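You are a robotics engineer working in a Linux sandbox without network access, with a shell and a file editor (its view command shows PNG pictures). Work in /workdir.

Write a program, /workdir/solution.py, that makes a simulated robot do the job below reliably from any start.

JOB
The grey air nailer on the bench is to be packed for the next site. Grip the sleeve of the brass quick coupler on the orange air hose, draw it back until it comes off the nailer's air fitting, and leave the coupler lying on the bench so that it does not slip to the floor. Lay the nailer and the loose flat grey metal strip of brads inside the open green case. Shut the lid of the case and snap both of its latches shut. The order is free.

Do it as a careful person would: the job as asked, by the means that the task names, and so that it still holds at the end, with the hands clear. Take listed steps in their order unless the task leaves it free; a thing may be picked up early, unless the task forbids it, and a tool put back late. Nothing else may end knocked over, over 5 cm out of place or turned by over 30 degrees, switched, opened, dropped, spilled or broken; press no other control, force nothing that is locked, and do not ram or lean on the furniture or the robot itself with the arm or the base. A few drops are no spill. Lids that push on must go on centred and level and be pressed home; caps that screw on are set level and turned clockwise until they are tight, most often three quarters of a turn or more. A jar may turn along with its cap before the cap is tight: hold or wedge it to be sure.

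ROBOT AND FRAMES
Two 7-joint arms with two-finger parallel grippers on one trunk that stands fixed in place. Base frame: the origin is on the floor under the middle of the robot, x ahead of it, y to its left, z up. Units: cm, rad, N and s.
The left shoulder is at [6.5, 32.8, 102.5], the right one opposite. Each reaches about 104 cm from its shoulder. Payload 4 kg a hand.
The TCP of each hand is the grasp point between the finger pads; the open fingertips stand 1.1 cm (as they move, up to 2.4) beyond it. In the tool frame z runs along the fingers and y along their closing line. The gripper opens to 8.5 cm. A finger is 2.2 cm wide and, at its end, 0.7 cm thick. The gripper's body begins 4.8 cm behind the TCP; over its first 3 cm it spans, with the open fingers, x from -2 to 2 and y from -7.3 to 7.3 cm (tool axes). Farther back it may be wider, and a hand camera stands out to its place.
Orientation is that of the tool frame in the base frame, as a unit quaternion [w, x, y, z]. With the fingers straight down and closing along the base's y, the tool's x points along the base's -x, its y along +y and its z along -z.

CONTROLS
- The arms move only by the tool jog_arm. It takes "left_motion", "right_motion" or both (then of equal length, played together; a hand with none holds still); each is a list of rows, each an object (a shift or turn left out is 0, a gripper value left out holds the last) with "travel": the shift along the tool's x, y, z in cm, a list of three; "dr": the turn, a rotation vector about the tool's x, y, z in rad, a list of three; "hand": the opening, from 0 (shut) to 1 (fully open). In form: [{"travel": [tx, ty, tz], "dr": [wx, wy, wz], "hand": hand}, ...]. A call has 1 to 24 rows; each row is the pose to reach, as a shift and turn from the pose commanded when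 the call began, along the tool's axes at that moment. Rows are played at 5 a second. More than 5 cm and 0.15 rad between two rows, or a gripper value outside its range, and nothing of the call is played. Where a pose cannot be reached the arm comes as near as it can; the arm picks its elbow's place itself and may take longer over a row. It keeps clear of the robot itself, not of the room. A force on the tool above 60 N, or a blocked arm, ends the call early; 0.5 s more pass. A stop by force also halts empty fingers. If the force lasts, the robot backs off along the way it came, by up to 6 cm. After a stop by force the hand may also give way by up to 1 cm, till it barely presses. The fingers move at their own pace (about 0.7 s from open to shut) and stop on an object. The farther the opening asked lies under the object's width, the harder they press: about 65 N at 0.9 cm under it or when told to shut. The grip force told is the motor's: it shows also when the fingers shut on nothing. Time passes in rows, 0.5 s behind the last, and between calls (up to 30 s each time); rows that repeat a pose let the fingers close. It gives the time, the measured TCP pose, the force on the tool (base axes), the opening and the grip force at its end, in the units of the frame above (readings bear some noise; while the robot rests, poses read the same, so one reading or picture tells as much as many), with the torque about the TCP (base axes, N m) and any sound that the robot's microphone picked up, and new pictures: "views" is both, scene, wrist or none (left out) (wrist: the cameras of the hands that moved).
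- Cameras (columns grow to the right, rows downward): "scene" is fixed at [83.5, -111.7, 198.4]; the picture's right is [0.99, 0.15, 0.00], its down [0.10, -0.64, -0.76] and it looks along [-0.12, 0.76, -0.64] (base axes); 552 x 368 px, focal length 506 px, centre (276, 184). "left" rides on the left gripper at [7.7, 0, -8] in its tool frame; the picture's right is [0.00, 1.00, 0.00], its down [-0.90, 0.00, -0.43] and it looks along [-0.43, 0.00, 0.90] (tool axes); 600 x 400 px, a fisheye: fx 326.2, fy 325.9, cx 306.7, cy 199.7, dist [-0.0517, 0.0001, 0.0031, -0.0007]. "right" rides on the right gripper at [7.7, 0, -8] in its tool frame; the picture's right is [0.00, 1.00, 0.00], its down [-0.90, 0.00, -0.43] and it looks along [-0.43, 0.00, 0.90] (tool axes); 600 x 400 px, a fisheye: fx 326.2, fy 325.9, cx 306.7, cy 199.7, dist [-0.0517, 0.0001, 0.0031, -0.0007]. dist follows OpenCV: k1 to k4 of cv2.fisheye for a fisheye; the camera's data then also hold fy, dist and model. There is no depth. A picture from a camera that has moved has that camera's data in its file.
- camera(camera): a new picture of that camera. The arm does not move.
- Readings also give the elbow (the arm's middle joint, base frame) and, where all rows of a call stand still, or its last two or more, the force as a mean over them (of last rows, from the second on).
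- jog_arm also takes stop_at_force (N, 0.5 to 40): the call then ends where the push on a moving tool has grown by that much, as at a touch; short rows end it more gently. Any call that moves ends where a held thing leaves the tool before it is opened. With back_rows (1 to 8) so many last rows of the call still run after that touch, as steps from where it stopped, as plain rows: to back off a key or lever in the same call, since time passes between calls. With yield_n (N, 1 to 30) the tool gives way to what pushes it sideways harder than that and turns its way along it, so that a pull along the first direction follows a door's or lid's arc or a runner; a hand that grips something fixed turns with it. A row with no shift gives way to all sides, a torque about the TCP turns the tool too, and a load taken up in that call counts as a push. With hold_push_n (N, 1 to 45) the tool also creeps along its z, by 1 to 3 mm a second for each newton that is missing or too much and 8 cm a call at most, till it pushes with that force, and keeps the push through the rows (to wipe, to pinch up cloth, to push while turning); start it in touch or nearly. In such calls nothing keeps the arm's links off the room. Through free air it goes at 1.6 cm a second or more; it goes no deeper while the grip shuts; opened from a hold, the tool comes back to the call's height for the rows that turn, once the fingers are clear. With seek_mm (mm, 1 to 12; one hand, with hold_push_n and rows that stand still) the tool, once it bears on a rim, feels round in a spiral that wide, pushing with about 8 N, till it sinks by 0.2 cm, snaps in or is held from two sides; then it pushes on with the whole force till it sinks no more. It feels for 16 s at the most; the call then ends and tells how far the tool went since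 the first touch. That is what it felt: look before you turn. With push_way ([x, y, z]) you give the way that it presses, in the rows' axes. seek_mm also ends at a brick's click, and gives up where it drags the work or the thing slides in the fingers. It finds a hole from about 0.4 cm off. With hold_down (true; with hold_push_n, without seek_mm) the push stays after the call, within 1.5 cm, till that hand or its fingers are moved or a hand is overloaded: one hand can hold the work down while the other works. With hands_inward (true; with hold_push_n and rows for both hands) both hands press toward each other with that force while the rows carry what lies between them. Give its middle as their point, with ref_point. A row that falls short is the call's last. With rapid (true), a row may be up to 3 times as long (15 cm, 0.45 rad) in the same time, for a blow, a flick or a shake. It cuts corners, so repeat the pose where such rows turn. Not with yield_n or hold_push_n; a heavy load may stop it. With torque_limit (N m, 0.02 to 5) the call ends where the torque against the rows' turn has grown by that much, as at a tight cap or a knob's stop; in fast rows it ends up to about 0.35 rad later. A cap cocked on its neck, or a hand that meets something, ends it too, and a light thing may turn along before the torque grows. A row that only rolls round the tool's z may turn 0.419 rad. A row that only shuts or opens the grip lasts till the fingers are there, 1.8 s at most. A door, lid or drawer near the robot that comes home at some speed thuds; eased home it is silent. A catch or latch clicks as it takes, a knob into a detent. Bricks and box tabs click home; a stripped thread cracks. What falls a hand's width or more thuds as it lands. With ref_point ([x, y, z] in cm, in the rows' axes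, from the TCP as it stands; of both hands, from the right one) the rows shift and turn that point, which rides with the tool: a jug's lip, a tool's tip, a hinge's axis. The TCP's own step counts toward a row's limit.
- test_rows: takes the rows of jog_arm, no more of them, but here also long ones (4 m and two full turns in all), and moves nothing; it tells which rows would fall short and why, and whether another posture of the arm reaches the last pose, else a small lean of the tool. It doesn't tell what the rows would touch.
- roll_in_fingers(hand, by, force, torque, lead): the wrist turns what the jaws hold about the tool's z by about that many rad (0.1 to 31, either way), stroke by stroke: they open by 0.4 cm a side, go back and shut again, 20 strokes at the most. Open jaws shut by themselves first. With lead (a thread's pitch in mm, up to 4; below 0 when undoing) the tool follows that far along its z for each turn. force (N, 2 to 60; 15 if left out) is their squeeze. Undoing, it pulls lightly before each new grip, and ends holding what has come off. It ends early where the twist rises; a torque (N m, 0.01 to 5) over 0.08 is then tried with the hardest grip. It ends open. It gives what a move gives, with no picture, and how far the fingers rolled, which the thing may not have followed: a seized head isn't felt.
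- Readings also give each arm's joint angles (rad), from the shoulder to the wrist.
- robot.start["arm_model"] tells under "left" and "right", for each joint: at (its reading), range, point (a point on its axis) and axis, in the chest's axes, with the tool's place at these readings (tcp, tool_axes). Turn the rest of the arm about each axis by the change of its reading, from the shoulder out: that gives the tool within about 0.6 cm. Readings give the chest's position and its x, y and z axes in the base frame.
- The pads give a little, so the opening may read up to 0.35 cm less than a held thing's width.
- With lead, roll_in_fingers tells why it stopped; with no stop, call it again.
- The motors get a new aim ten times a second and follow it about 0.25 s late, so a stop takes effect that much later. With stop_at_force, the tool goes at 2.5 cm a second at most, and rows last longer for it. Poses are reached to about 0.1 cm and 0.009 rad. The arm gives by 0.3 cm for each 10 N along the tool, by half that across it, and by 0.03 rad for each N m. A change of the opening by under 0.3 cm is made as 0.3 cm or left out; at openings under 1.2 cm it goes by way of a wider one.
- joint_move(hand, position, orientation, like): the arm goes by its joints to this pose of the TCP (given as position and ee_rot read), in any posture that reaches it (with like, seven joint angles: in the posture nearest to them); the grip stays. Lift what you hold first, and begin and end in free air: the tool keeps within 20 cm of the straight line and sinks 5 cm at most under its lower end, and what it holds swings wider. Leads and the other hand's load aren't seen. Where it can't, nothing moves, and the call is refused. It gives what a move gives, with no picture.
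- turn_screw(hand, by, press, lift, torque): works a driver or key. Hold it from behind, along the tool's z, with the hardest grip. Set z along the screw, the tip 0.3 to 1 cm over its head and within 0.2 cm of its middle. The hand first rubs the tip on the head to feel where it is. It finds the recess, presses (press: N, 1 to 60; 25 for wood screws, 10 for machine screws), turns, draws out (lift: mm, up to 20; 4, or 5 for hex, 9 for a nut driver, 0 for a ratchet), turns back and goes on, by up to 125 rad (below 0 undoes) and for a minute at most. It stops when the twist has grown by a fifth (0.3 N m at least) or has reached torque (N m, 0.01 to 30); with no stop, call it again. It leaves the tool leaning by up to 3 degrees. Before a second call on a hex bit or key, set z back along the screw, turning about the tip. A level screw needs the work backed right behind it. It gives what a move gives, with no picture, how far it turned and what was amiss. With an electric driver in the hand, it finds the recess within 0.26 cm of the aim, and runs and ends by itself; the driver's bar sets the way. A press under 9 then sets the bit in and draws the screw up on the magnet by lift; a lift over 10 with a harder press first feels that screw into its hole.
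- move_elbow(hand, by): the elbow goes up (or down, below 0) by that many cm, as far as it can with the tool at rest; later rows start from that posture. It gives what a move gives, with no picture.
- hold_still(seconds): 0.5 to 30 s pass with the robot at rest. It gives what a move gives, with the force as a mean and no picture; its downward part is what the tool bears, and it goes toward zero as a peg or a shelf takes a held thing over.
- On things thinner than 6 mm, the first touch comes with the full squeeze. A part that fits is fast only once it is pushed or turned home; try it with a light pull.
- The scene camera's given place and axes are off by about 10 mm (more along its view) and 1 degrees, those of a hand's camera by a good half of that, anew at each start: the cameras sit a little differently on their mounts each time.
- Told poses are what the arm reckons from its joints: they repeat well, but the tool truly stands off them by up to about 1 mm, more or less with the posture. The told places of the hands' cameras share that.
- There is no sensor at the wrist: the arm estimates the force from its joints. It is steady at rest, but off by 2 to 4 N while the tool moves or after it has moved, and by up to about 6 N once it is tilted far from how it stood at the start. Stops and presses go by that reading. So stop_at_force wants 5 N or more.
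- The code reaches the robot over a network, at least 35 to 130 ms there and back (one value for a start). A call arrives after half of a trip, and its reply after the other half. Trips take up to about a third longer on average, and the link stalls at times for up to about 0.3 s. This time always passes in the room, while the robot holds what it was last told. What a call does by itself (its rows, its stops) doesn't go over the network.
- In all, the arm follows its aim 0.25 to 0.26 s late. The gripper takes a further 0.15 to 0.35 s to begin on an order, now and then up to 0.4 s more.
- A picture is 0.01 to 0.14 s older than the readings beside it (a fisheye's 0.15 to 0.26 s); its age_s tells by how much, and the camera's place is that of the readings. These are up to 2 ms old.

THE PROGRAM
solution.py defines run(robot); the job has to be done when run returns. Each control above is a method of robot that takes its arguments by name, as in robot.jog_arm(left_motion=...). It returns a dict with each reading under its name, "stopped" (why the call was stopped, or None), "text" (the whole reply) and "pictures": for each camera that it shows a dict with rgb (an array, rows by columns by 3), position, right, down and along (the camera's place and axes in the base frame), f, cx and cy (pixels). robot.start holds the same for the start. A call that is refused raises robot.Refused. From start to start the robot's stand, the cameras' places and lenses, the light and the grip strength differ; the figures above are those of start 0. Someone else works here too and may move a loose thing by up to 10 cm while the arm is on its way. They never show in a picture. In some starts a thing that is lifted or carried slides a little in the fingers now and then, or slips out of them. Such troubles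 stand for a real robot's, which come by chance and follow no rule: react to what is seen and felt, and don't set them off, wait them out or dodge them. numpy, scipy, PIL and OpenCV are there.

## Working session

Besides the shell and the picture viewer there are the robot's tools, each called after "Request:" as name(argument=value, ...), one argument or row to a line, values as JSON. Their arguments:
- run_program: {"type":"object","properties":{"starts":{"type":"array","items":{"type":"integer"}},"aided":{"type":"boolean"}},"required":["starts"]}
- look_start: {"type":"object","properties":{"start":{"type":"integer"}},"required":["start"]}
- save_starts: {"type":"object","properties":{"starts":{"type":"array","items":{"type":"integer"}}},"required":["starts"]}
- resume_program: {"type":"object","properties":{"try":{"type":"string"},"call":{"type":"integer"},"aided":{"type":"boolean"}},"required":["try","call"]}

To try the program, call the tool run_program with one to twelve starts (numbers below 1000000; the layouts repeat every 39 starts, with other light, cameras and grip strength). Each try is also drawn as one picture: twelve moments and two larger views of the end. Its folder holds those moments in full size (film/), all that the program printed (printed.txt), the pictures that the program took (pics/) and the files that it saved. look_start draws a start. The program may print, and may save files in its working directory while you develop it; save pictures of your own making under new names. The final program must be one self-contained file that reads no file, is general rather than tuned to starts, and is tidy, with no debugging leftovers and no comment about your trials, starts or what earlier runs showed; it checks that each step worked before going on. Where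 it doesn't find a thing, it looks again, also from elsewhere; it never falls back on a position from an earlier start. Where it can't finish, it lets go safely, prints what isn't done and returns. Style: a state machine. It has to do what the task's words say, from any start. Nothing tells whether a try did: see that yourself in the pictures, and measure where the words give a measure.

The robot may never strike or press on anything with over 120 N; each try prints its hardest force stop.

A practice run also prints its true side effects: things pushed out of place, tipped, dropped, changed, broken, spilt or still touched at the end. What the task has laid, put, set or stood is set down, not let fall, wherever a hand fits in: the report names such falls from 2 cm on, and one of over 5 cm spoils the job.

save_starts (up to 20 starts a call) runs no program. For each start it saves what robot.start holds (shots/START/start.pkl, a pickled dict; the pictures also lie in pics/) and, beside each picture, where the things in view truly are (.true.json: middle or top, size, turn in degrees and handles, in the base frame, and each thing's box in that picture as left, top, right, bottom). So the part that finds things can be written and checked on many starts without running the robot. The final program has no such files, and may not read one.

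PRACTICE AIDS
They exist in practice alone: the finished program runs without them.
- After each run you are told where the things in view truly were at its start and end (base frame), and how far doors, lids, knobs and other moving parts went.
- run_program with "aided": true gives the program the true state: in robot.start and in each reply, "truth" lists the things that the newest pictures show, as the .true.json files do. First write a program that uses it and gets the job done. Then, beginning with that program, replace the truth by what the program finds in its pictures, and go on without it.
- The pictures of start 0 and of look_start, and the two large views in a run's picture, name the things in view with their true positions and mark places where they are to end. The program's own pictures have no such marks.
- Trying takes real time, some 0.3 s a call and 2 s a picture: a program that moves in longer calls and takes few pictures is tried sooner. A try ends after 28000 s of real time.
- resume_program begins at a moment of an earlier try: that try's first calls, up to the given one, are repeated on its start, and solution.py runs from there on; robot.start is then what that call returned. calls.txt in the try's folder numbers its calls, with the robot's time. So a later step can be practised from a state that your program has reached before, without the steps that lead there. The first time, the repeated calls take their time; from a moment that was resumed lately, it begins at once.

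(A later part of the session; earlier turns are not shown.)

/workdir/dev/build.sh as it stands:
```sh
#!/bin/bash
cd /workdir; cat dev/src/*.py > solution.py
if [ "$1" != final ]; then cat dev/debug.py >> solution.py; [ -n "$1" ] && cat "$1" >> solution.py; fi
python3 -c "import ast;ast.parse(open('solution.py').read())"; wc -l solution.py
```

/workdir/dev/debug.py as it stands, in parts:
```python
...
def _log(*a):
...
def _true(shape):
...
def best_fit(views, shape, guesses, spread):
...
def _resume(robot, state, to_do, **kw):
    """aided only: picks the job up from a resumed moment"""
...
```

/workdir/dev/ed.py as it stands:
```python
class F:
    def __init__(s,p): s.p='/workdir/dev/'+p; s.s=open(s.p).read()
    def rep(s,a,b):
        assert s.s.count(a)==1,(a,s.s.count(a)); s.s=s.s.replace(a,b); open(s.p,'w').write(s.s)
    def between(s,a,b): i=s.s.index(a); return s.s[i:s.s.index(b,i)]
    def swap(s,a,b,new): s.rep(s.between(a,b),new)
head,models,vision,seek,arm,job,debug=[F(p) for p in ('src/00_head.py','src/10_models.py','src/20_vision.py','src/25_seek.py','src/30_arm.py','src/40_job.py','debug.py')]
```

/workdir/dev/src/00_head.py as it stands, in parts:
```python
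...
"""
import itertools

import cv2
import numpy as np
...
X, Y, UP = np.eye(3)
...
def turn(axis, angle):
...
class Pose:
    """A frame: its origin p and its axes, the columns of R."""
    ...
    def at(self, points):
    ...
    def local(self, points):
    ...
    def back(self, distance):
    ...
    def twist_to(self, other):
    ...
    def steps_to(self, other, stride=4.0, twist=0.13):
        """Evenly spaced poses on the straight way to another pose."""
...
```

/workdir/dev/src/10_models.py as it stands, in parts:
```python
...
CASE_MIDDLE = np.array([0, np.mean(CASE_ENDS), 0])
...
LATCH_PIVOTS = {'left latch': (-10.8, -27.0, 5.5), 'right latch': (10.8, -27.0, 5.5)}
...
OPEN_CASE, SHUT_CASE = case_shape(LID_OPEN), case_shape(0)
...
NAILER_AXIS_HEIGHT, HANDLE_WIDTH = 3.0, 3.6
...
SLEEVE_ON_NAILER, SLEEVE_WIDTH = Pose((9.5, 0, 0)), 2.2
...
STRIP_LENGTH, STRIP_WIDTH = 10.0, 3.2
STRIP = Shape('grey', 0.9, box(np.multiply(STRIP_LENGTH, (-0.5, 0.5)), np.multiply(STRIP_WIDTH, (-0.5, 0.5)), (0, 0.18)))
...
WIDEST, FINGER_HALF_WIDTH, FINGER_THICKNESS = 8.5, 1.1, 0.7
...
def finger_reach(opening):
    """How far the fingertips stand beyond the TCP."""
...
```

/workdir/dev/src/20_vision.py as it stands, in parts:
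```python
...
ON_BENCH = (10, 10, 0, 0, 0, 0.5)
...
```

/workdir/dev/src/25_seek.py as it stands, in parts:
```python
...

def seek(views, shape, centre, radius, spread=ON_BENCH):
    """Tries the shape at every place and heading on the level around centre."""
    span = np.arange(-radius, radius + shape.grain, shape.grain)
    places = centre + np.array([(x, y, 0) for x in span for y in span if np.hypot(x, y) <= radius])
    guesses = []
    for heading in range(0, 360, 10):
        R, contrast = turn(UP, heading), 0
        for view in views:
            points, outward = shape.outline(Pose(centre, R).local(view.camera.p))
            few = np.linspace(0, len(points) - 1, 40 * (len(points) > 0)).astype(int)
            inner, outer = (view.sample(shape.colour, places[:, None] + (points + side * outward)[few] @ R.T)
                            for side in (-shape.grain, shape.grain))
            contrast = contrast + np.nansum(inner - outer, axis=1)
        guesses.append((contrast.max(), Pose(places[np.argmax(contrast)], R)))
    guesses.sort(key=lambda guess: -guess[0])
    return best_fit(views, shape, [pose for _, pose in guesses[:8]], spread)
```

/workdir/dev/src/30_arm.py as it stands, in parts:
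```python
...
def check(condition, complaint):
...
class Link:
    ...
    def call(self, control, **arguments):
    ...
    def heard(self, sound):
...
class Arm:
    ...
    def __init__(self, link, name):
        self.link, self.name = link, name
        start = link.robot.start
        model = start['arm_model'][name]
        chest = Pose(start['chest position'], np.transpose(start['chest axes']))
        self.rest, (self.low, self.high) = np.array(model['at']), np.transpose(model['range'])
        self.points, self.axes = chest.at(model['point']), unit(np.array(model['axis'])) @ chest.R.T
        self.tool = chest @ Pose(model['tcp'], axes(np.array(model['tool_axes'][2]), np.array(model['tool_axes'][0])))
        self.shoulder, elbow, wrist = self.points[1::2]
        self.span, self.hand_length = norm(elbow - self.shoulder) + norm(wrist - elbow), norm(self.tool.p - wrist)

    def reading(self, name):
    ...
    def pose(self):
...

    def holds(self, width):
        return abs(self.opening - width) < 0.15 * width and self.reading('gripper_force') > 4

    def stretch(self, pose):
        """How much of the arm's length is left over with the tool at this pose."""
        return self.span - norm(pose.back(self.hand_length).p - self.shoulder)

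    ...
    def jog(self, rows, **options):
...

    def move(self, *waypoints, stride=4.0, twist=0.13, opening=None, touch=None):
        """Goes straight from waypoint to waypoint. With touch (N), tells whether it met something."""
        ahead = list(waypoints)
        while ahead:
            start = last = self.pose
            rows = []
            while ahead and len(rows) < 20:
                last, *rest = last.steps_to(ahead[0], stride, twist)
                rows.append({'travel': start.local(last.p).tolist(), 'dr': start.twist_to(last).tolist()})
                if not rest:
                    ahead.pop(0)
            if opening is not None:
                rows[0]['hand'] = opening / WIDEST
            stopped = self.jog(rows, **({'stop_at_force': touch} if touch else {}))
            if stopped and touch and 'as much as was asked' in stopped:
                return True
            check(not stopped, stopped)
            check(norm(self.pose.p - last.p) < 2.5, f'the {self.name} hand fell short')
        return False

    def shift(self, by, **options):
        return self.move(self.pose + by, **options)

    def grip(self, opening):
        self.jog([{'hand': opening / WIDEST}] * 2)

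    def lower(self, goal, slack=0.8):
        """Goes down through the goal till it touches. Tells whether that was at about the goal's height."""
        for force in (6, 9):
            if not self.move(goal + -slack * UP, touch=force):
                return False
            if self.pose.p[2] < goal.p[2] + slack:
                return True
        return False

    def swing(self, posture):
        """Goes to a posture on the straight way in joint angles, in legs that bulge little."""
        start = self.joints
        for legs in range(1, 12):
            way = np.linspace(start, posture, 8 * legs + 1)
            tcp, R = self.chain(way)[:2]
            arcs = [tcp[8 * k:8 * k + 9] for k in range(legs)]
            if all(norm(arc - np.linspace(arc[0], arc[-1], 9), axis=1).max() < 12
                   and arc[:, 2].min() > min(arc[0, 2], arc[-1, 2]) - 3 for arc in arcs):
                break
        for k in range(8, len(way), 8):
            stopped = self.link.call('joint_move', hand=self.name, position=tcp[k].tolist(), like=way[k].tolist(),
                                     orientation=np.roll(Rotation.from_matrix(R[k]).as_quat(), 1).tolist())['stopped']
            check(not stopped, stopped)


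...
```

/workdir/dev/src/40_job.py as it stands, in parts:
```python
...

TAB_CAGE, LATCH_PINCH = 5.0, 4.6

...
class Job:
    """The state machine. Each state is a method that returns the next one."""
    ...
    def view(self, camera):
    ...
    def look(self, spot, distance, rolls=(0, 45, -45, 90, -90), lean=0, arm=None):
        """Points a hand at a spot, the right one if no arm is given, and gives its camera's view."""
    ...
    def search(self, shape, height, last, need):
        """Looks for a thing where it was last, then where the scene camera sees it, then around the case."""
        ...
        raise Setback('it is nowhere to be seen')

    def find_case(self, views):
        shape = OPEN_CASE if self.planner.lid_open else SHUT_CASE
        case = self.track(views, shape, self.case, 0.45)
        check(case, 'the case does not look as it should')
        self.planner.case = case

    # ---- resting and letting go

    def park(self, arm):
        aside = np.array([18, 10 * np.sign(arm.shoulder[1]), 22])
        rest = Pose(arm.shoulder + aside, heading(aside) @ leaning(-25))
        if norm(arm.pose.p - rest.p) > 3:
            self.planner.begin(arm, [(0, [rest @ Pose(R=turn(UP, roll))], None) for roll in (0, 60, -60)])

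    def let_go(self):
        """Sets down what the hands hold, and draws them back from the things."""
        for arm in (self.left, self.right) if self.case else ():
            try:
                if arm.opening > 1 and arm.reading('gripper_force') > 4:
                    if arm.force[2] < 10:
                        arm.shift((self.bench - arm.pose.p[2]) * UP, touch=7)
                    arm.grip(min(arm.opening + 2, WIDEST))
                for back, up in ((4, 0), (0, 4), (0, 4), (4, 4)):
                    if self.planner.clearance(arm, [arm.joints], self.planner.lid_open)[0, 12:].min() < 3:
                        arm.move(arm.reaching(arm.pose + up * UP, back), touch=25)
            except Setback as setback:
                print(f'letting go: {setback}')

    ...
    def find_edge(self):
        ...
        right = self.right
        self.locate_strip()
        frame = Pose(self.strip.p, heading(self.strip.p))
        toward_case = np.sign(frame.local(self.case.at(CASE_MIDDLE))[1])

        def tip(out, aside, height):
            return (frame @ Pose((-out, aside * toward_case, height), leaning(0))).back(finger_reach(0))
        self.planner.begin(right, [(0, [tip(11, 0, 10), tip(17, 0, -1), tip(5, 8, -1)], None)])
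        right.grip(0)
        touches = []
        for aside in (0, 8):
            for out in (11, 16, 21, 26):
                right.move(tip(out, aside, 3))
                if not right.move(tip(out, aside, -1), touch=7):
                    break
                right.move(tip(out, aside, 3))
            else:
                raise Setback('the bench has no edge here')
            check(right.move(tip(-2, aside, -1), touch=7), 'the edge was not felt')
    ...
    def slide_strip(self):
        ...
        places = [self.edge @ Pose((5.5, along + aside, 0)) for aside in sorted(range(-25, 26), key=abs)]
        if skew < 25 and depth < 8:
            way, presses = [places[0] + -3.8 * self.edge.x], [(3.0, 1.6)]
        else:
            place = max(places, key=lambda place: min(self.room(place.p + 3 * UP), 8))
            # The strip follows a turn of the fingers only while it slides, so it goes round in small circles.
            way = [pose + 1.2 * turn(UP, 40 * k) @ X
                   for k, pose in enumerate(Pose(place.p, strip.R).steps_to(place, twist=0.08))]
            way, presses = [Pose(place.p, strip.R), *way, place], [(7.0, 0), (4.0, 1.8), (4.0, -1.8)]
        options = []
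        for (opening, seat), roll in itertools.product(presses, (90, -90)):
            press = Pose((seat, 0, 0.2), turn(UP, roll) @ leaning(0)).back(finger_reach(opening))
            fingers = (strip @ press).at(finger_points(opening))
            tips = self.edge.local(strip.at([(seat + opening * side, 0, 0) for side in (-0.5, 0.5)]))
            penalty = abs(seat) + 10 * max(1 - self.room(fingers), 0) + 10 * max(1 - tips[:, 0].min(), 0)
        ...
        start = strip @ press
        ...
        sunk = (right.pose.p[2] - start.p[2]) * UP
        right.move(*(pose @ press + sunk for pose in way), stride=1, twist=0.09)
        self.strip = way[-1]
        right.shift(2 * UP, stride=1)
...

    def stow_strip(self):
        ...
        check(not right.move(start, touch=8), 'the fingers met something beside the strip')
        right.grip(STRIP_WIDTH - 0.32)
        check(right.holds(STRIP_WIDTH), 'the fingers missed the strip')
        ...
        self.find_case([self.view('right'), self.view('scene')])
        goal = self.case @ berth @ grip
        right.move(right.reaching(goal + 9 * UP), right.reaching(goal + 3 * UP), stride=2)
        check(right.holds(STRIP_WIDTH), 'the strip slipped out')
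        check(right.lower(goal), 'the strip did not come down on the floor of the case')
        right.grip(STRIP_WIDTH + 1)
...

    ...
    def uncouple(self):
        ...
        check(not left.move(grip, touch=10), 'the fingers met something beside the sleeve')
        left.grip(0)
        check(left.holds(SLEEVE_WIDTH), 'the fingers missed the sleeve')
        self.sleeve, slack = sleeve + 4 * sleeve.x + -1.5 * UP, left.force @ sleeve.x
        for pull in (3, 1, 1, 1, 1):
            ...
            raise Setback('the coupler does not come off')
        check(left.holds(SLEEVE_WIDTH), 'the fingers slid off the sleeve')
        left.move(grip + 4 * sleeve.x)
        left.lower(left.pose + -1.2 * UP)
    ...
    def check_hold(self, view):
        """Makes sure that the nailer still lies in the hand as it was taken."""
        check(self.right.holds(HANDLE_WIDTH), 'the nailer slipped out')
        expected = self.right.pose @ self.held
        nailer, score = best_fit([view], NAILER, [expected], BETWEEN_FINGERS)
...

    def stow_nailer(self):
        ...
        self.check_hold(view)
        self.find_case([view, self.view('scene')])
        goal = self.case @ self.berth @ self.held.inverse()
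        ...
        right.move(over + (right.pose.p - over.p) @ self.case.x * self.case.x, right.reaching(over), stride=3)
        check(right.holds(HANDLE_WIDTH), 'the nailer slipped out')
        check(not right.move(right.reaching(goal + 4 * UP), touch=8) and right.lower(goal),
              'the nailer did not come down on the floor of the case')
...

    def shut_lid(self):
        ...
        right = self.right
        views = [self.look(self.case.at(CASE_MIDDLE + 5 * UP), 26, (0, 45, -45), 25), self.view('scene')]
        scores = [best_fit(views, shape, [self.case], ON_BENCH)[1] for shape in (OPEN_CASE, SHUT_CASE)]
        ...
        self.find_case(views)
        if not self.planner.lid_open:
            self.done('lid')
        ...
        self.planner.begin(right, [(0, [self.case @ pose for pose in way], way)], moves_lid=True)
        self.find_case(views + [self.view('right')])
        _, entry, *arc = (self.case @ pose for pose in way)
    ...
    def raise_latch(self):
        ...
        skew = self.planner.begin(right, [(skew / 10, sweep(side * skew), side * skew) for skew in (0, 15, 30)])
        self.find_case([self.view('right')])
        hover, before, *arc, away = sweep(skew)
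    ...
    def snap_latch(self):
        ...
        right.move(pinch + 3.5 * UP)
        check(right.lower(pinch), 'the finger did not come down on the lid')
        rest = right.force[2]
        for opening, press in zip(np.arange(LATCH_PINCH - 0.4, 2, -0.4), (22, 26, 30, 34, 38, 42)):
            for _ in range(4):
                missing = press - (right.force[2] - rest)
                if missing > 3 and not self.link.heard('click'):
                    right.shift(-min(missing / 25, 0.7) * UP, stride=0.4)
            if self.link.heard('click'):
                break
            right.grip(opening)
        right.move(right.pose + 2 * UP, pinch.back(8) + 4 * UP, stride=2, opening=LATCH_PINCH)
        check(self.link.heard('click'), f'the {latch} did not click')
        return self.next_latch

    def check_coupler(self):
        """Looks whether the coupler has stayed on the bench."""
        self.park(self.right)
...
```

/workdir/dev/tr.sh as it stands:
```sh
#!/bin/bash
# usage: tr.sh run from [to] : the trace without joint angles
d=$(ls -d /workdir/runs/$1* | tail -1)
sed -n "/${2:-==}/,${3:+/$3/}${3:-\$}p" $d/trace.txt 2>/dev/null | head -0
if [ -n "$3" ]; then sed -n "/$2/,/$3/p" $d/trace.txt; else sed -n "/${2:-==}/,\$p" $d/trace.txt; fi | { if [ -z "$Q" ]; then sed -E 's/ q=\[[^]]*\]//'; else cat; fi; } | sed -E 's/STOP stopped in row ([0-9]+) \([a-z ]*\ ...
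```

View /workdir/view/m.png

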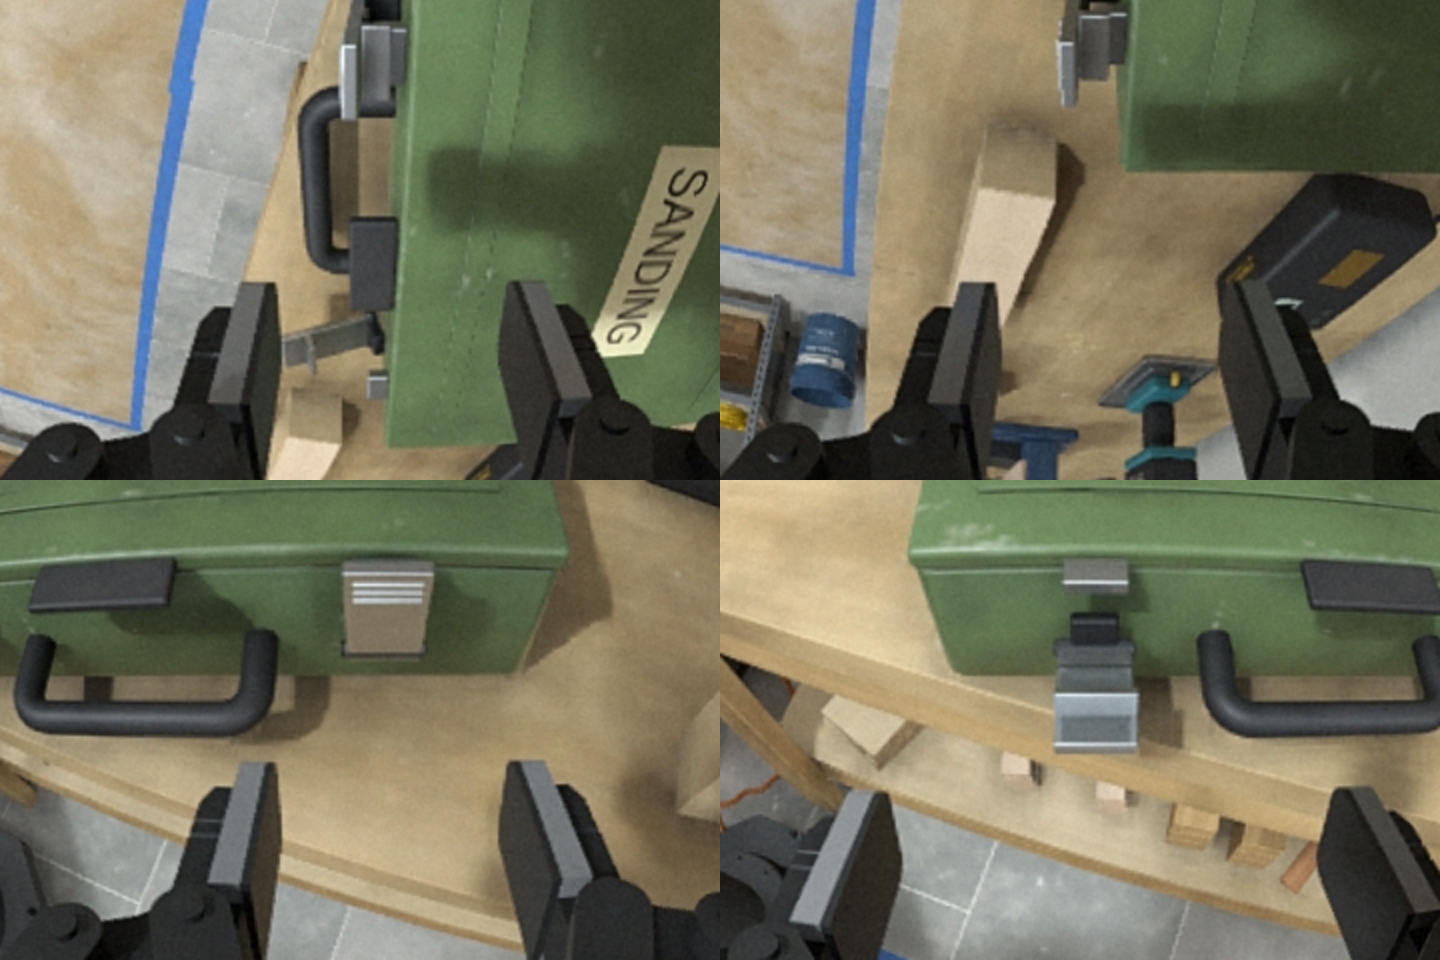

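```bash
cd /workdir; python3 - <<'EOF'
exec(open('/workdir/dev/ed.py').read())
head.rep("import itertools\n","import itertools\nimport re\n")
seek.rep('''def seek(views, shape, centre, radius, spread=ON_BENCH):
    """Tries the shape at every place and heading on the level around centre."""''','''def seek(views, shape, centre, radius, spread=ON_BENCH, headings=range(0, 360, 10)):
    """Tries the shape at every place on the level around centre, at each of these headings."""''')
seek.rep("for heading in range(0, 360, 10):","for heading in headings:")
arm.rep("self.link, self.name = link, name\n","self.link, self.name, self.load = link, name, None\n")
arm.swap("    def holds(self","    def stretch",'')
arm.swap("    def move(self","    def swing",'''    def move(self, *waypoints, stride=4.0, twist=0.13, opening=None, touch=None):
        """Goes straight from waypoint to waypoint. With touch (N), tells whether it met something."""
        ahead = list(waypoints)
        while ahead:
            start = last = self.pose
            rows, ahead_at_row, slack = [], [], 2.5 + 0.1 * norm(self.force)
            while ahead and len(rows) < 20:
                last, *rest = last.steps_to(ahead[0], stride, twist)
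                rows.append({'travel': start.local(last.p).tolist(), 'dr': start.twist_to(last).tolist()})
                ahead_at_row.append(ahead)
                ahead = ahead if rest else ahead[1:]
            if opening is not None:
                rows[0]['hand'] = opening / WIDEST
            stopped = self.jog(rows, **({'stop_at_force': touch} if touch else {})) or ''
            self.check_load()
            if 'as much as was asked' in stopped:
                return True
            if 'left the tool' in stopped:
                ahead = ahead_at_row[int(re.search(r'row (\\d+)', stopped)[1]) - 1]
                continue
            check(not stopped, stopped)
            check(norm(self.pose.p - last.p) < slack, f'the {self.name} hand fell short')
        return False

    def shift(self, by, **options):
        return self.move(self.pose + by, **options)

    def grip(self, opening):
        self.load = None
        self.jog([{'hand': opening / WIDEST}] * 2)

    def take(self, name, width, squeeze=WIDEST):
        """Shuts the fingers on a thing of this width, to so many cm under it."""
        self.grip(max(width - squeeze, 0))
        self.load = name, width
        self.check_load()

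    def check_load(self):
        if self.load:
            name, width = self.load
            check(abs(self.opening - width) < 0.15 * width and self.reading('gripper_force') > 4,
                  f'the {name} is not between the fingers')

    def lower(self, goal, slack=0.9):
        """Goes down through the goal till it touches. Tells whether that was at about the goal's height."""
        for force in (6, 9):
            met = self.move(goal + -2 * slack * UP, touch=force)
            if not met or self.pose.p[2] < goal.p[2] + slack:
                return met
        return False

''')
job.rep("TAB_CAGE, LATCH_PINCH = 5.0, 4.6","TAB_CAGE, LATCH_PINCH = 5.0, 6.0")
job.swap("    def find_case(self","    # ---- resting",'''    def find_case(self, *views):
        """Follows the case in these views and the scene camera's."""
        views, shape = [*views, self.view('scene')], OPEN_CASE if self.planner.lid_open else SHUT_CASE
        case, score = best_fit(views, shape, [self.case], ON_BENCH)
        if score < 0.6:
            headings = np.degrees(np.arctan2(self.case.x[1], self.case.x[0])) + np.arange(-24, 25, 8)
            found, better = seek(views, shape, self.case.p, 14, headings=headings)
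            case, score = (found, better) if better > score + 0.1 else (case, score)
        check(score > 0.45, 'the case does not look as it should')
        self.planner.case = case

''')
job.swap("                if arm.opening > 1 and arm.reading","                for back, up in",'''                if arm.load:
                    arm.load = None
                    if arm.opening > 1 and arm.reading('gripper_force') > 4:
                        arm.shift((self.bench - arm.pose.p[2]) * UP, touch=7)
                        arm.grip(min(arm.opening + 2, WIDEST))
''')
job.swap("        right.grip(STRIP_WIDTH - 0.32)","        goal = self.case @ berth @ grip",'''        right.take('strip', STRIP_WIDTH, 0.32)
        right.move(*lift, stride=1.5)
        self.strip = None
        right.move(over, stride=3)
        self.find_case(self.view('right'))
''')
job.rep("""stride=2)
        check(right.holds(STRIP_WIDTH), 'the strip slipped out')
""","stride=2)\n")
job.rep("""        right.grip(0)
        check(right.holds(HANDLE_WIDTH), 'the fingers missed the handle')
""","        right.take('handle', HANDLE_WIDTH)\n")
job.rep("""        left.grip(0)
        check(left.holds(SLEEVE_WIDTH), 'the fingers missed the sleeve')
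""","        left.take('sleeve', SLEEVE_WIDTH)\n")
job.rep("        check(left.holds(SLEEVE_WIDTH), 'the fingers slid off the sleeve')\n","")
job.rep("""        check(self.right.holds(HANDLE_WIDTH), 'the nailer slipped out')
        expected""","""        self.right.check_load()
        expected""")
job.rep("self.find_case([view, self.view('scene')])","self.find_case(view)")
job.rep("        check(right.holds(HANDLE_WIDTH), 'the nailer slipped out')\n","")
job.swap("        views = [self.look(self.case.at(CASE_MIDDLE + 5 * UP), 26","        if not self.planner.lid_open:",'''        above = self.look(self.case.at(CASE_MIDDLE + 5 * UP), 26, (0, 45, -45), 25)
        views = [above, self.view('scene')]
        scores = [best_fit(views, shape, [self.case], ON_BENCH)[1] for shape in (OPEN_CASE, SHUT_CASE)]
        self.planner.lid_open = scores[0] > scores[1]
        self.find_case(above)
''')
job.rep("self.find_case(views + [self.view('right')])","self.find_case(above, self.view('right'))")
job.s=job.s.replace("self.find_case([self.view('right')])","self.find_case(self.view('right'))")
job.swap("        check(right.lower(pinch)","        check(self.link.heard('click'), f'the",'''        rest = right.force
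        check(right.lower(pinch), 'the finger did not come down on the lid')
        for opening, press in zip(np.arange(LATCH_PINCH - 0.4, 1.8, -0.4), range(14, 60, 3)):
            for _ in range(3):
                missing = min(press, 40) - (right.force - rest) @ UP
                if missing > 3 and not self.link.heard('click'):
                    right.shift(-min(missing / 18, 0.7) * UP)
            if self.link.heard('click'):
                break
            # The hand follows the closing fingers, so that the one on the lid keeps its place.
            push = (rest - right.force) @ self.case.y
            right.shift(0.2 * (push < 0.5 * press) * self.case.y, opening=opening)
        right.shift(3 * UP, stride=1, opening=right.opening + 0.5)
        right.move(pinch.back(8) + 4 * UP)
''')
EOF
grep -n "holds" dev/src/*.py; cat > dev/x2.py <<'EOF'

def run(robot):
    _resume(robot,'snap_latch',[*LATCH_PIVOTS,'coupler on the bench'],lid_open=False,sleeve=Pose((38,24.4,91.4)),mounts=MOUNTS)
EOF
grep "    mount" runs/022_start5/trace.txt; sed -n 166p runs/022_start5/calls.txt | cut -c1-200; grep -n "== snap_latch" runs/022_start5/trace.txt | head -1;  head -3 runs/022_start5/calls.txt | cut -c1-200
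```

```text
dev/src/40_job.py:400:        """While the right hand holds the nailer, the left one draws the sleeve back and lays it down."""
    mount right [-0.58  0.15 -0.47] [-0.23 -0.71  0.23]
    mount scene [-0.08 -1.   -0.9 ] [0.31 0.02 0.65]
166 300.0 s joint_move
246:== snap_latch after call 165 clock 297.5 cpu 12
1 1.1 s hold_still
2 1.2 s camera
3 6.9 s joint_move
```

```bash
cd /workdir; sed -i 's/mounts=MOUNTS/mounts=dict(right=[-0.58,0.15,-0.47,-0.23,-0.71,0.23],scene=[-0.08,-1,-0.9,0.31,0.02,0.65])/' dev/x2.py; dev/build.sh dev/x2.py
```

```text
1252 solution.py
```

Request:
resume_program(
  try="022_start5",
  call=165,
  aided=true,
)

```text
start 5: the program ran to its end; ended at 389 s after 63 calls; force stops 0; side effects: none; picture: runs/023_start5/film.png
truly, at the start (base frame, cm): air hose coupler middle [41.0, 21.9, 93.0], turned -135.0 degrees; brad nailer middle [46.9, 10.3, 93.0], turned -135.0 degrees; sanding case middle [73.7, -17.9, 94.2], turned -27.0 degrees; brad strip middle [29.0, 12.0, 90.1], turned 135.0 degrees; sanding case lid middle [82.3, -1.1, 111.7], turned to 100.0 degrees (shut 0.0, open 100.0); sanding case latch middle [57.8, -25.5, 95.7], turned to 70.0 degrees (shut 0.0, open 70.0); sanding case latch middle [77.0, -35.3, 95.7], turned to 70.0 degrees (shut 0.0, open 70.0); driver bit middle [64.4, 33.5, 121.5], turned 46.0 degrees; driver bit middle [66.4, 32.7, 121.5], turned 34.0 degrees; driver bit middle [68.1, 31.0, 121.5], turned 43.0 degrees; nailer magazine cover middle [41.4, 7.0, 93.8], slid to 0.0 (shut 0.0, open 12.5); nailer trigger middle [49.2, 9.2, 93.0], slid to -0.0 (shut 0.0, open 0.7); driver bit middle [69.9, 29.4, 121.5], turned 40.0 degrees; driver bit middle [71.0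, 27.1, 121.5], turned 42.0 degrees; driver bit middle [73.5, 25.9, 121.5], turned 64.0 degrees; nailer safety nose middle [45.3, -1.4, 93.0], slid to -0.0 (shut 0.0, open 0.7)
truly, at the end (base frame, cm): air hose coupler middle [38.1, 24.5, 91.4], turned -135.0 degrees; sanding case middle [74.2, -17.4, 94.2], turned -26.0 degrees; sanding case lid middle [75.3, -15.1, 99.2], turned to -0.0 degrees (shut 0.0, open 100.0); sanding case latch middle [59.3, -23.4, 98.3], turned to 0.0 degrees (shut 0.0, open 70.0); sanding case latch middle [78.7, -32.8, 98.3], turned to 0.0 degrees (shut 0.0, open 70.0); driver bit middle [64.4, 33.5, 121.5], turned 46.0 degrees; driver bit middle [66.4, 32.7, 121.5], turned 34.0 degrees
truly, parts that move: sanding case lid turns from 0 (shut) to 100 (open) degrees: 100 at the start, -0 to 100 on the way, -0 at the end; sanding case latch turns from 0 (shut) to 70 (open) degrees: 70 at the start, 4.4 to 70 on the way, 4.4 at the end; sanding case latch turns from 0 (shut) to 70 (open) degrees: 70 at the start, 4.2 to 70 on the way, 4.3 at the end; nailer magazine cover slides from 0 (shut) to 125 (open) mm: 0 at the start, 0 to 0 on the way, 0 at the end; nailer trigger slides from 0 (shut) to 7 (open) mm: -0 at the start, -0 to -0 on the way, -0 at the end; nailer safety nose slides from 0 (shut) to 7 (open) mm: -0 at the start, -0 to -0 on the way, -0 at the end; sanding case latch turns from 0 (shut) to 70 (open) degrees: 4.4 at the start, -0 to 4.4 on the way, 0 at the end; sanding case latch turns from 0 (shut) to 70 (open) degrees: 0 at the start, 0 to 0 on the way, 0 at the end
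the nailer is packed
```

```bash
cd /workdir; dev/tr.sh 023 "== snap_latch" | cut -c1-130
```

```text
== snap_latch after call 2 clock 298.6 cpu 1
  [3] joi 0 t=300.7 r p=[43.06, -21.57, 116.23] F=[3.6, -0.9, -1.2] w=0.0 g=38.1 
  [4] joi 0 t=303.9 r p=[57.84, -21.92, 113.32] F=[-1.5, -1.2, 2.1] w=0.0 g=38.4 
    plan right [8.1, 7.6, 2.5, 2.1]
  [5] jog 2 t=305.8 r p=[57.8, -21.94, 113.43] F=[-1.3, -1.3, 2.2] w=6.03 g=0.0 
    fit SHUT_CASE n=1 score 0.93 [81.38 -3.67 89.8 ] yaw -27.1 tilt 0.0 err [ 0.47  0.08 -0.2 ] -0.1
  [10] jog 3 t=309.6 r p=[60.17, -22.8, 105.14] F=[0.4, -0.2, 2.2] w=6.03 g=0.1 
  [11] jog 2 t=312.1 r p=[60.1, -22.69, 101.91] F=[-0.4, -1.1, 4.5] w=6.03 g=0.5 TOUCH 2
  [12] jog 1 t=313.0 r p=[60.2, -22.56, 101.8] F=[1.1, 0.8, 11.0] w=6.11 g=2.9 
  [13] jog 1 t=313.8 r p=[60.25, -22.46, 101.73] F=[1.5, 2.5, 13.8] w=6.11 g=3.9 
  [14] jog 1 t=315.2 r p=[60.32, -22.26, 101.84] F=[1.4, 2.4, 14.2] w=5.72 g=3.7 
  [15] jog 1 t=316.8 r p=[60.17, -22.47, 102.02] F=[-3.1, -1.9, 18.3] w=4.97 g=2.3 
      truth sanding case [73.8, -17.9, 94.2] -27.0 0
  [16] jog 1 t=318.1 r p=[60.2, -22.43, 102.1] F=[-6.7, -2.8, 21.0] w=4.55 g=20.4 
  [17] jog 1 t=319.4 r p=[60.48, -22.2, 101.81] F=[-4.5, -1.2, 16.9] w=5.12 g=13.5 
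      >> ['heard: click']
  [18] jog 3 t=320.6 r p=[60.38, -22.21, 103.61] F=[-0.1, 0.2, -0.2] w=5.59 g=0.0 
  [19] jog 3 t=321.9 r p=[58.3, -21.87, 113.39] F=[0.1, 0.5, -0.6] w=5.59 g=0.1 
== next_latch after call 19 clock 321.9 cpu 1
== raise_latch after call 19 clock 321.9 cpu 1
  [20] joi 0 t=325.4 r p=[63.47, -48.62, 110.23] F=[2.5, 0.1, 0.1] w=5.59 g=0.0 
  [21] joi 0 t=327.0 r p=[73.07, -43.61, 106.05] F=[4.3, -0.6, -0.7] w=5.59 g=0.0 
    plan right [5.5, 5.3, 5.4]
    fit SHUT_CASE n=1 score 0.95 [81.18 -3.46 89.8 ] yaw -26.9 tilt 0.0 err [ 0.17  0.29 -0.2 ] 0.1
  [26] jog 2 t=331.6 r p=[73.01, -43.71, 106.09] F=[3.8, -1.0, -1.6] w=0.0 g=49.8 
  [27] jog 4 t=333.2 r p=[72.98, -43.6, 94.01] F=[4.3, -0.6, 0.3] w=0.0 g=50.5 
  [28] jog 10 t=338.7 r p=[76.52, -36.41, 100.69] F=[1.3, -2.8, -1.1] w=0.0 g=54.9 
  [29] jog 4 t=340.2 r p=[73.59, -42.16, 112.38] F=[4.7, -0.7, -0.3] w=0.0 g=50.4 
== snap_latch after call 29 clock 340.2 cpu 1
  [30] joi 0 t=342.1 r p=[81.01, -47.42, 116.23] F=[2.5, 0.5, -0.1] w=0.0 g=50.0 
  [31] joi 0 t=345.7 r p=[75.43, -30.52, 112.72] F=[0.5, 0.1, 1.7] w=0.0 g=50.4 
    plan right [inf, inf, inf, inf, 3.3, 3.0, 3.2, 3.0]
  [32] jog 2 t=347.3 r p=[75.42, -30.5, 112.83] F=[0.6, -0.1, 1.4] w=6.03 g=0.0 
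    fit SHUT_CASE n=1 score 0.77 [81.38 -3.66 89.8 ] yaw -27.0 tilt 0.0 err [ 0.37  0.09 -0.2 ] 0.0
  [37] jog 3 t=351.3 r p=[78.98, -32.45, 105.26] F=[-0.9, 0.1, 0.6] w=6.03 g=0.1 
  [38] jog 2 t=353.8 r p=[78.98, -32.31, 102.02] F=[-0.8, -1.0, 2.1] w=6.03 g=0.1 TOUCH 2
  [39] jog 1 t=354.6 r p=[79.01, -32.26, 101.96] F=[0.0, 0.2, 8.5] w=6.08 g=1.8 
  [40] jog 1 t=355.5 r p=[79.13, -32.13, 101.9] F=[-0.4, 0.7, 11.1] w=6.11 g=2.3 
  [41] jog 1 t=356.3 r p=[79.16, -32.08, 101.87] F=[0.3, 0.9, 12.4] w=6.11 g=3.2 
  [42] jog 1 t=357.7 r p=[79.22, -31.86, 101.96] F=[0.1, 2.3, 13.2] w=5.67 g=3.2 
  [43] jog 1 t=358.6 r p=[79.24, -31.83, 101.94] F=[0.3, 1.6, 15.4] w=5.72 g=4.7 
  [44] jog 1 t=360.7 r p=[79.37, -32.09, 101.99] F=[-1.3, -1.8, 3.0] w=5.15 g=1.1 STOP stopped in row 1 (right hand): the held thi
      truth brad nailer [69.4, -13.3, 93.4] -27.0 90
      truth sanding case [73.9, -17.9, 94.2] -27.0 0
      truth brad strip [69.3, -14.9, 90.5] 63.0 0
  [45] jog 1 t=361.5 r p=[79.4, -32.05, 102.0] F=[-0.4, -5.2, 3.8] w=5.15 g=1.3 
  [46] jog 1 t=362.4 r p=[79.42, -32.02, 101.95] F=[-2.1, -5.5, 10.5] w=5.25 g=5.4 
  [47] jog 1 t=364.0 r p=[79.43, -32.01, 101.92] F=[-3.2, -4.7, 15.5] w=5.15 g=10.2 
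  [48] jog 1 t=364.8 r p=[79.43, -32.01, 101.91] F=[-4.0, -4.6, 18.3] w=5.2 g=10.2 
  [49] jog 1 t=366.3 r p=[79.49, -31.96, 101.95] F=[-4.2, -7.2, 18.6] w=5.04 g=13.1 
      truth brad nailer [69.4, -13.2, 93.4] -27.0 90
      truth sanding case [73.9, -17.8, 94.2] -27.0 0
  [50] jog 1 t=367.2 r p=[79.49, -31.96, 101.94] F=[-4.6, -6.9, 21.5] w=5.04 g=13.8 
  [51] jog 1 t=368.6 r p=[79.65, -31.8, 102.07] F=[-3.7, -6.1, 21.9] w=4.6 g=13.3 
      truth brad nailer [69.5, -13.1, 93.4] -27.0 90
      truth sanding case [74.1, -17.6, 94.2] -26.0 0
      truth brad strip [69.4, -14.7, 90.5] 64.0 0
  [52] jog 1 t=369.4 r p=[79.65, -31.79, 102.07] F=[-3.9, -6.5, 24.5] w=4.6 g=14.0 
  [53] jog 1 t=370.8 r p=[79.81, -31.66, 102.14] F=[-5.8, -7.1, 26.0] w=4.21 g=16.2 
      >> ['heard: click']
      truth brad nailer [69.6, -13.0, 93.4] -27.0 90
      truth sanding case [74.2, -17.5, 94.2] -26.0 0
      truth brad strip [69.5, -14.6, 90.5] 64.0 0
  [54] jog 3 t=372.0 r p=[79.76, -31.13, 102.52] F=[0.9, -4.9, -1.2] w=4.73 g=0.3 
      truth brad nailer [69.6, -12.9, 93.4] -27.0 90
      truth sanding case [74.2, -17.4, 94.2] -26.0 0
  [55] jog 3 t=373.5 r p=[75.58, -30.61, 113.04] F=[0.6, 1.2, -0.5] w=4.73 g=0.0 
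      truth brad nailer [69.6, -12.9, 93.4] -26.0 90
== next_latch after call 55 clock 373.5 cpu 1
== check_coupler after call 55 clock 373.5 cpu 1
  [56] joi 0 t=378.7 r p=[24.47, -42.75, 124.48] F=[-0.4, 0.3, 1.2] w=4.73 g=0.1 
    plan right [3.4, 3.6, 3.2]
  [57] joi 0 t=380.7 l p=[25.73, 32.16, 111.02] F=[0.0, -0.8, -0.6] w=4.47 g=0.1 
  [58] joi 0 t=382.6 l p=[38.02, 24.36, 107.4] F=[0.8, 0.5, -0.6] w=4.47 g=0.0 
    plan left [1.5, 1.6, 1.3, 1.8, 1.3]
  [59] jog 2 t=384.3 l p=[38.01, 24.38, 107.4] F=[0.9, 0.6, -0.5] w=8.48 g=0.0 
    area brass 11.2 -> 8.3
== withdraw after call 61 clock 385.4 cpu 2
  [62] joi 0 t=387.5 l p=[34.17, 26.14, 121.87] F=[1.4, 0.8, -1.5] w=8.48 g=0.0 
  [63] joi 0 t=389.4 l p=[24.4, 42.82, 124.5] F=[2.5, -1.4, -1.4] w=8.48 g=0.1 
    plan left [2.7, 2.9, 2.6]
```

```bash
cd /workdir; python3 - <<'EOF'
exec(open('/workdir/dev/ed.py').read())
job.rep("(push < 0.5 * press)","(push < 4)")
EOF
cat > dev/x3.py <<'EOF'

def run(robot):
    J=Job(robot); r=J.right
    def strip():
        J.link.call('camera',camera='right'); return _true(STRIP)
    base=r.pose
    def circles(n,sgn):
        return [base+np.array([0,sgn*1.0*k,0]) for k in range(1,n+1)]
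    for opening in (7,5.5,4):
      _log('=== opening',opening)
      for trial in range(5):
        try:
            if trial or opening!=7:
                r.shift(2*UP,stride=1); r.grip(opening); s=strip()
                start=Pose([*s.p[:2],90.2],base.R).back(finger_reach(opening))
                r.move(start.back(1.5)); r.lower(start); r.shift(-0.45*UP)
            p=r.pose; sg=1 if trial%2==0 else -1
            way=[p+sg*3*Y]+[p+sg*3*Y+1.2*turn(UP,40*k)@X for k in range(9)]+[p+sg*3*Y]
            r.move(*way,stride=1)
        except Setback as e: _log('!!',e)
EOF
dev/build.sh dev/x3.py
```

```text
1269 solution.py
```

Request:
resume_program(
  try="022_start1",
  call=45,
  aided=true,
)

```text
start 1: the program ran to its end; ended at 214 s after 99 calls; force stops 0; side effects: brad strip is still touched; picture: runs/024_start1/film.png
truly, at the start (base frame, cm): air hose coupler middle [44.5, -8.5, 93.0], turned -180.0 degrees; brad nailer middle [40.5, -20.9, 93.0], turned -180.0 degrees; sanding case middle [39.5, -59.8, 94.2], turned -72.0 degrees; brad strip middle [29.0, -7.0, 90.1], turned 90.0 degrees; sanding case lid middle [57.4, -54.0, 111.7], turned to 100.0 degrees (shut 0.0, open 100.0); sanding case latch middle [22.9, -53.9, 95.7], turned to 70.0 degrees (shut 0.0, open 70.0); sanding case latch middle [29.5, -74.4, 95.7], turned to 70.0 degrees (shut 0.0, open 70.0); nailer safety nose middle [31.0, -28.0, 93.0], slid to -0.0 (shut 0.0, open 0.7); nailer trigger middle [41.2, -23.3, 93.0], slid to -0.0 (shut 0.0, open 0.7); nailer magazine cover middle [34.2, -19.4, 93.8], slid to 0.0 (shut 0.0, open 12.5); driver bit middle [69.4, -32.3, 121.5], turned -24.0 degrees; carpenter pencil middle [74.4, -43.4, 121.6],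 turned -88.0 degrees; carpenter pencil middle [68.5, -61.7, 121.6], turned -84.0 degrees
truly, at the end (base frame, cm): air hose coupler middle [44.5, -8.5, 93.0], turned -180.0 degrees; brad nailer middle [40.5, -20.9, 93.0], turned -180.0 degrees; sanding case middle [39.5, -59.8, 94.2], turned -72.0 degrees; brad strip middle [29.9, 1.5, 90.1], turned 90.0 degrees; sanding case lid middle [57.4, -54.0, 111.7], turned to 100.0 degrees (shut 0.0, open 100.0); sanding case latch middle [22.9, -53.9, 95.7], turned to 70.0 degrees (shut 0.0, open 70.0); sanding case latch middle [29.5, -74.4, 95.7], turned to 70.0 degrees (shut 0.0, open 70.0); nailer magazine cover middle [34.2, -19.4, 93.8], slid to 0.0 (shut 0.0, open 12.5); nailer trigger middle [41.2, -23.3, 93.0], slid to -0.0 (shut 0.0, open 0.7); nailer safety nose middle [31.0, -28.0, 93.0], slid to -0.0 (shut 0.0, open 0.7)
truly, parts that move: sanding case lid turns from 0 (shut) to 100 (open) degrees: 100 at the start, 100 to 100 on the way, 100 at the end; sanding case latch turns from 0 (shut) to 70 (open) degrees: 70 at the start, 70 to 70 on the way, 70 at the end; sanding case latch turns from 0 (shut) to 70 (open) degrees: 70 at the start, 70 to 70 on the way, 70 at the end; nailer safety nose slides from 0 (shut) to 7 (open) mm: -0 at the start, -0 to -0 on the way, -0 at the end; nailer trigger slides from 0 (shut) to 7 (open) mm: -0 at the start, -0 to -0 on the way, -0 at the end; nailer magazine cover slides from 0 (shut) to 125 (open) mm: 0 at the start, 0 to 0 on the way, 0 at the end
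```

```bash
cd /workdir; grep -E "===|jog (1[0-9]|20)|!!|STOP.*(limit|left)" runs/024_start1/trace.txt | sed -E 's/ q=\[[^]]*\]//' | cut -c1-120; grep "truth brad strip" runs/024_start1/trace.txt | awk '{print $7}' | sort | uniq -c | sort -rn | head -5
```

```text
=== opening 7
  [1] jog 15 t=93.3 r p=[29.07, -4.2, 91.79] F=[1.8, -1.8, 7.4] w=7.07 g=3.8 
  [8] jog 15 t=101.7 r p=[29.13, -7.11, 91.78] F=[2.5, -1.4, 7.3] w=7.04 g=3.5 
  [15] jog 15 t=110.2 r p=[29.17, -4.21, 91.8] F=[2.3, -2.5, 7.9] w=7.04 g=3.6 
  [22] jog 15 t=118.7 r p=[29.37, -7.37, 91.81] F=[2.2, -2.4, 6.9] w=7.07 g=3.7 
  [29] jog 15 t=127.2 r p=[29.34, -4.27, 91.79] F=[3.3, -2.0, 6.6] w=7.04 g=2.8 
=== opening 5.5
  [36] jog 15 t=136.2 r p=[29.34, -1.52, 92.18] F=[1.9, -2.6, 8.7] w=5.55 g=2.7 
  [43] jog 16 t=144.9 r p=[29.43, -4.47, 92.2] F=[2.5, -2.2, 8.2] w=5.52 g=2.2 
  [50] jog 15 t=153.5 r p=[29.47, -1.58, 92.18] F=[2.8, -2.1, 7.8] w=5.52 g=2.2 
  [57] jog 15 t=162.0 r p=[29.52, -4.5, 92.19] F=[2.3, -2.1, 7.1] w=5.52 g=2.0 
  [64] jog 15 t=170.6 r p=[29.67, -1.28, 92.19] F=[3.1, -1.1, 7.5] w=5.52 g=2.0 
=== opening 4
  [71] jog 15 t=180.0 r p=[29.65, 1.68, 92.44] F=[1.4, -0.9, 7.2] w=4.0 g=0.7 
  [78] jog 15 t=188.6 r p=[29.76, -1.33, 92.43] F=[3.6, -1.3, 7.7] w=4.0 g=0.6 
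  [85] jog 15 t=197.1 r p=[29.74, 1.52, 92.44] F=[2.6, -2.2, 7.3] w=4.03 g=1.2 
  [92] jog 15 t=205.7 r p=[29.74, -1.41, 92.43] F=[0.2, -2.5, 7.1] w=4.0 g=1.4 
  [99] jog 15 t=214.3 r p=[29.94, 1.55, 92.44] F=[2.9, -1.9, 7.0] w=4.0 g=1.4 
     26 90.0
      1 91.0
```

```bash
cd /workdir; python3 - <<'EOF'
exec(open('/workdir/dev/ed.py').read())
job.rep("[(7.0, 0), (4.0, 1.8), (4.0, -1.8)]","[(5.5, 0), (4.0, 1.8), (4.0, -1.8)]")
job.rep("        right.move(*(pose @ press + sunk for pose in way), stride=1, twist=0.09)\n","        check(not right.move(*(pose @ press + sunk for pose in way), stride=1, twist=0.09, touch=20), 'the strip sticks')\n")
EOF
dev/build.sh
```

```text
1249 solution.py
```

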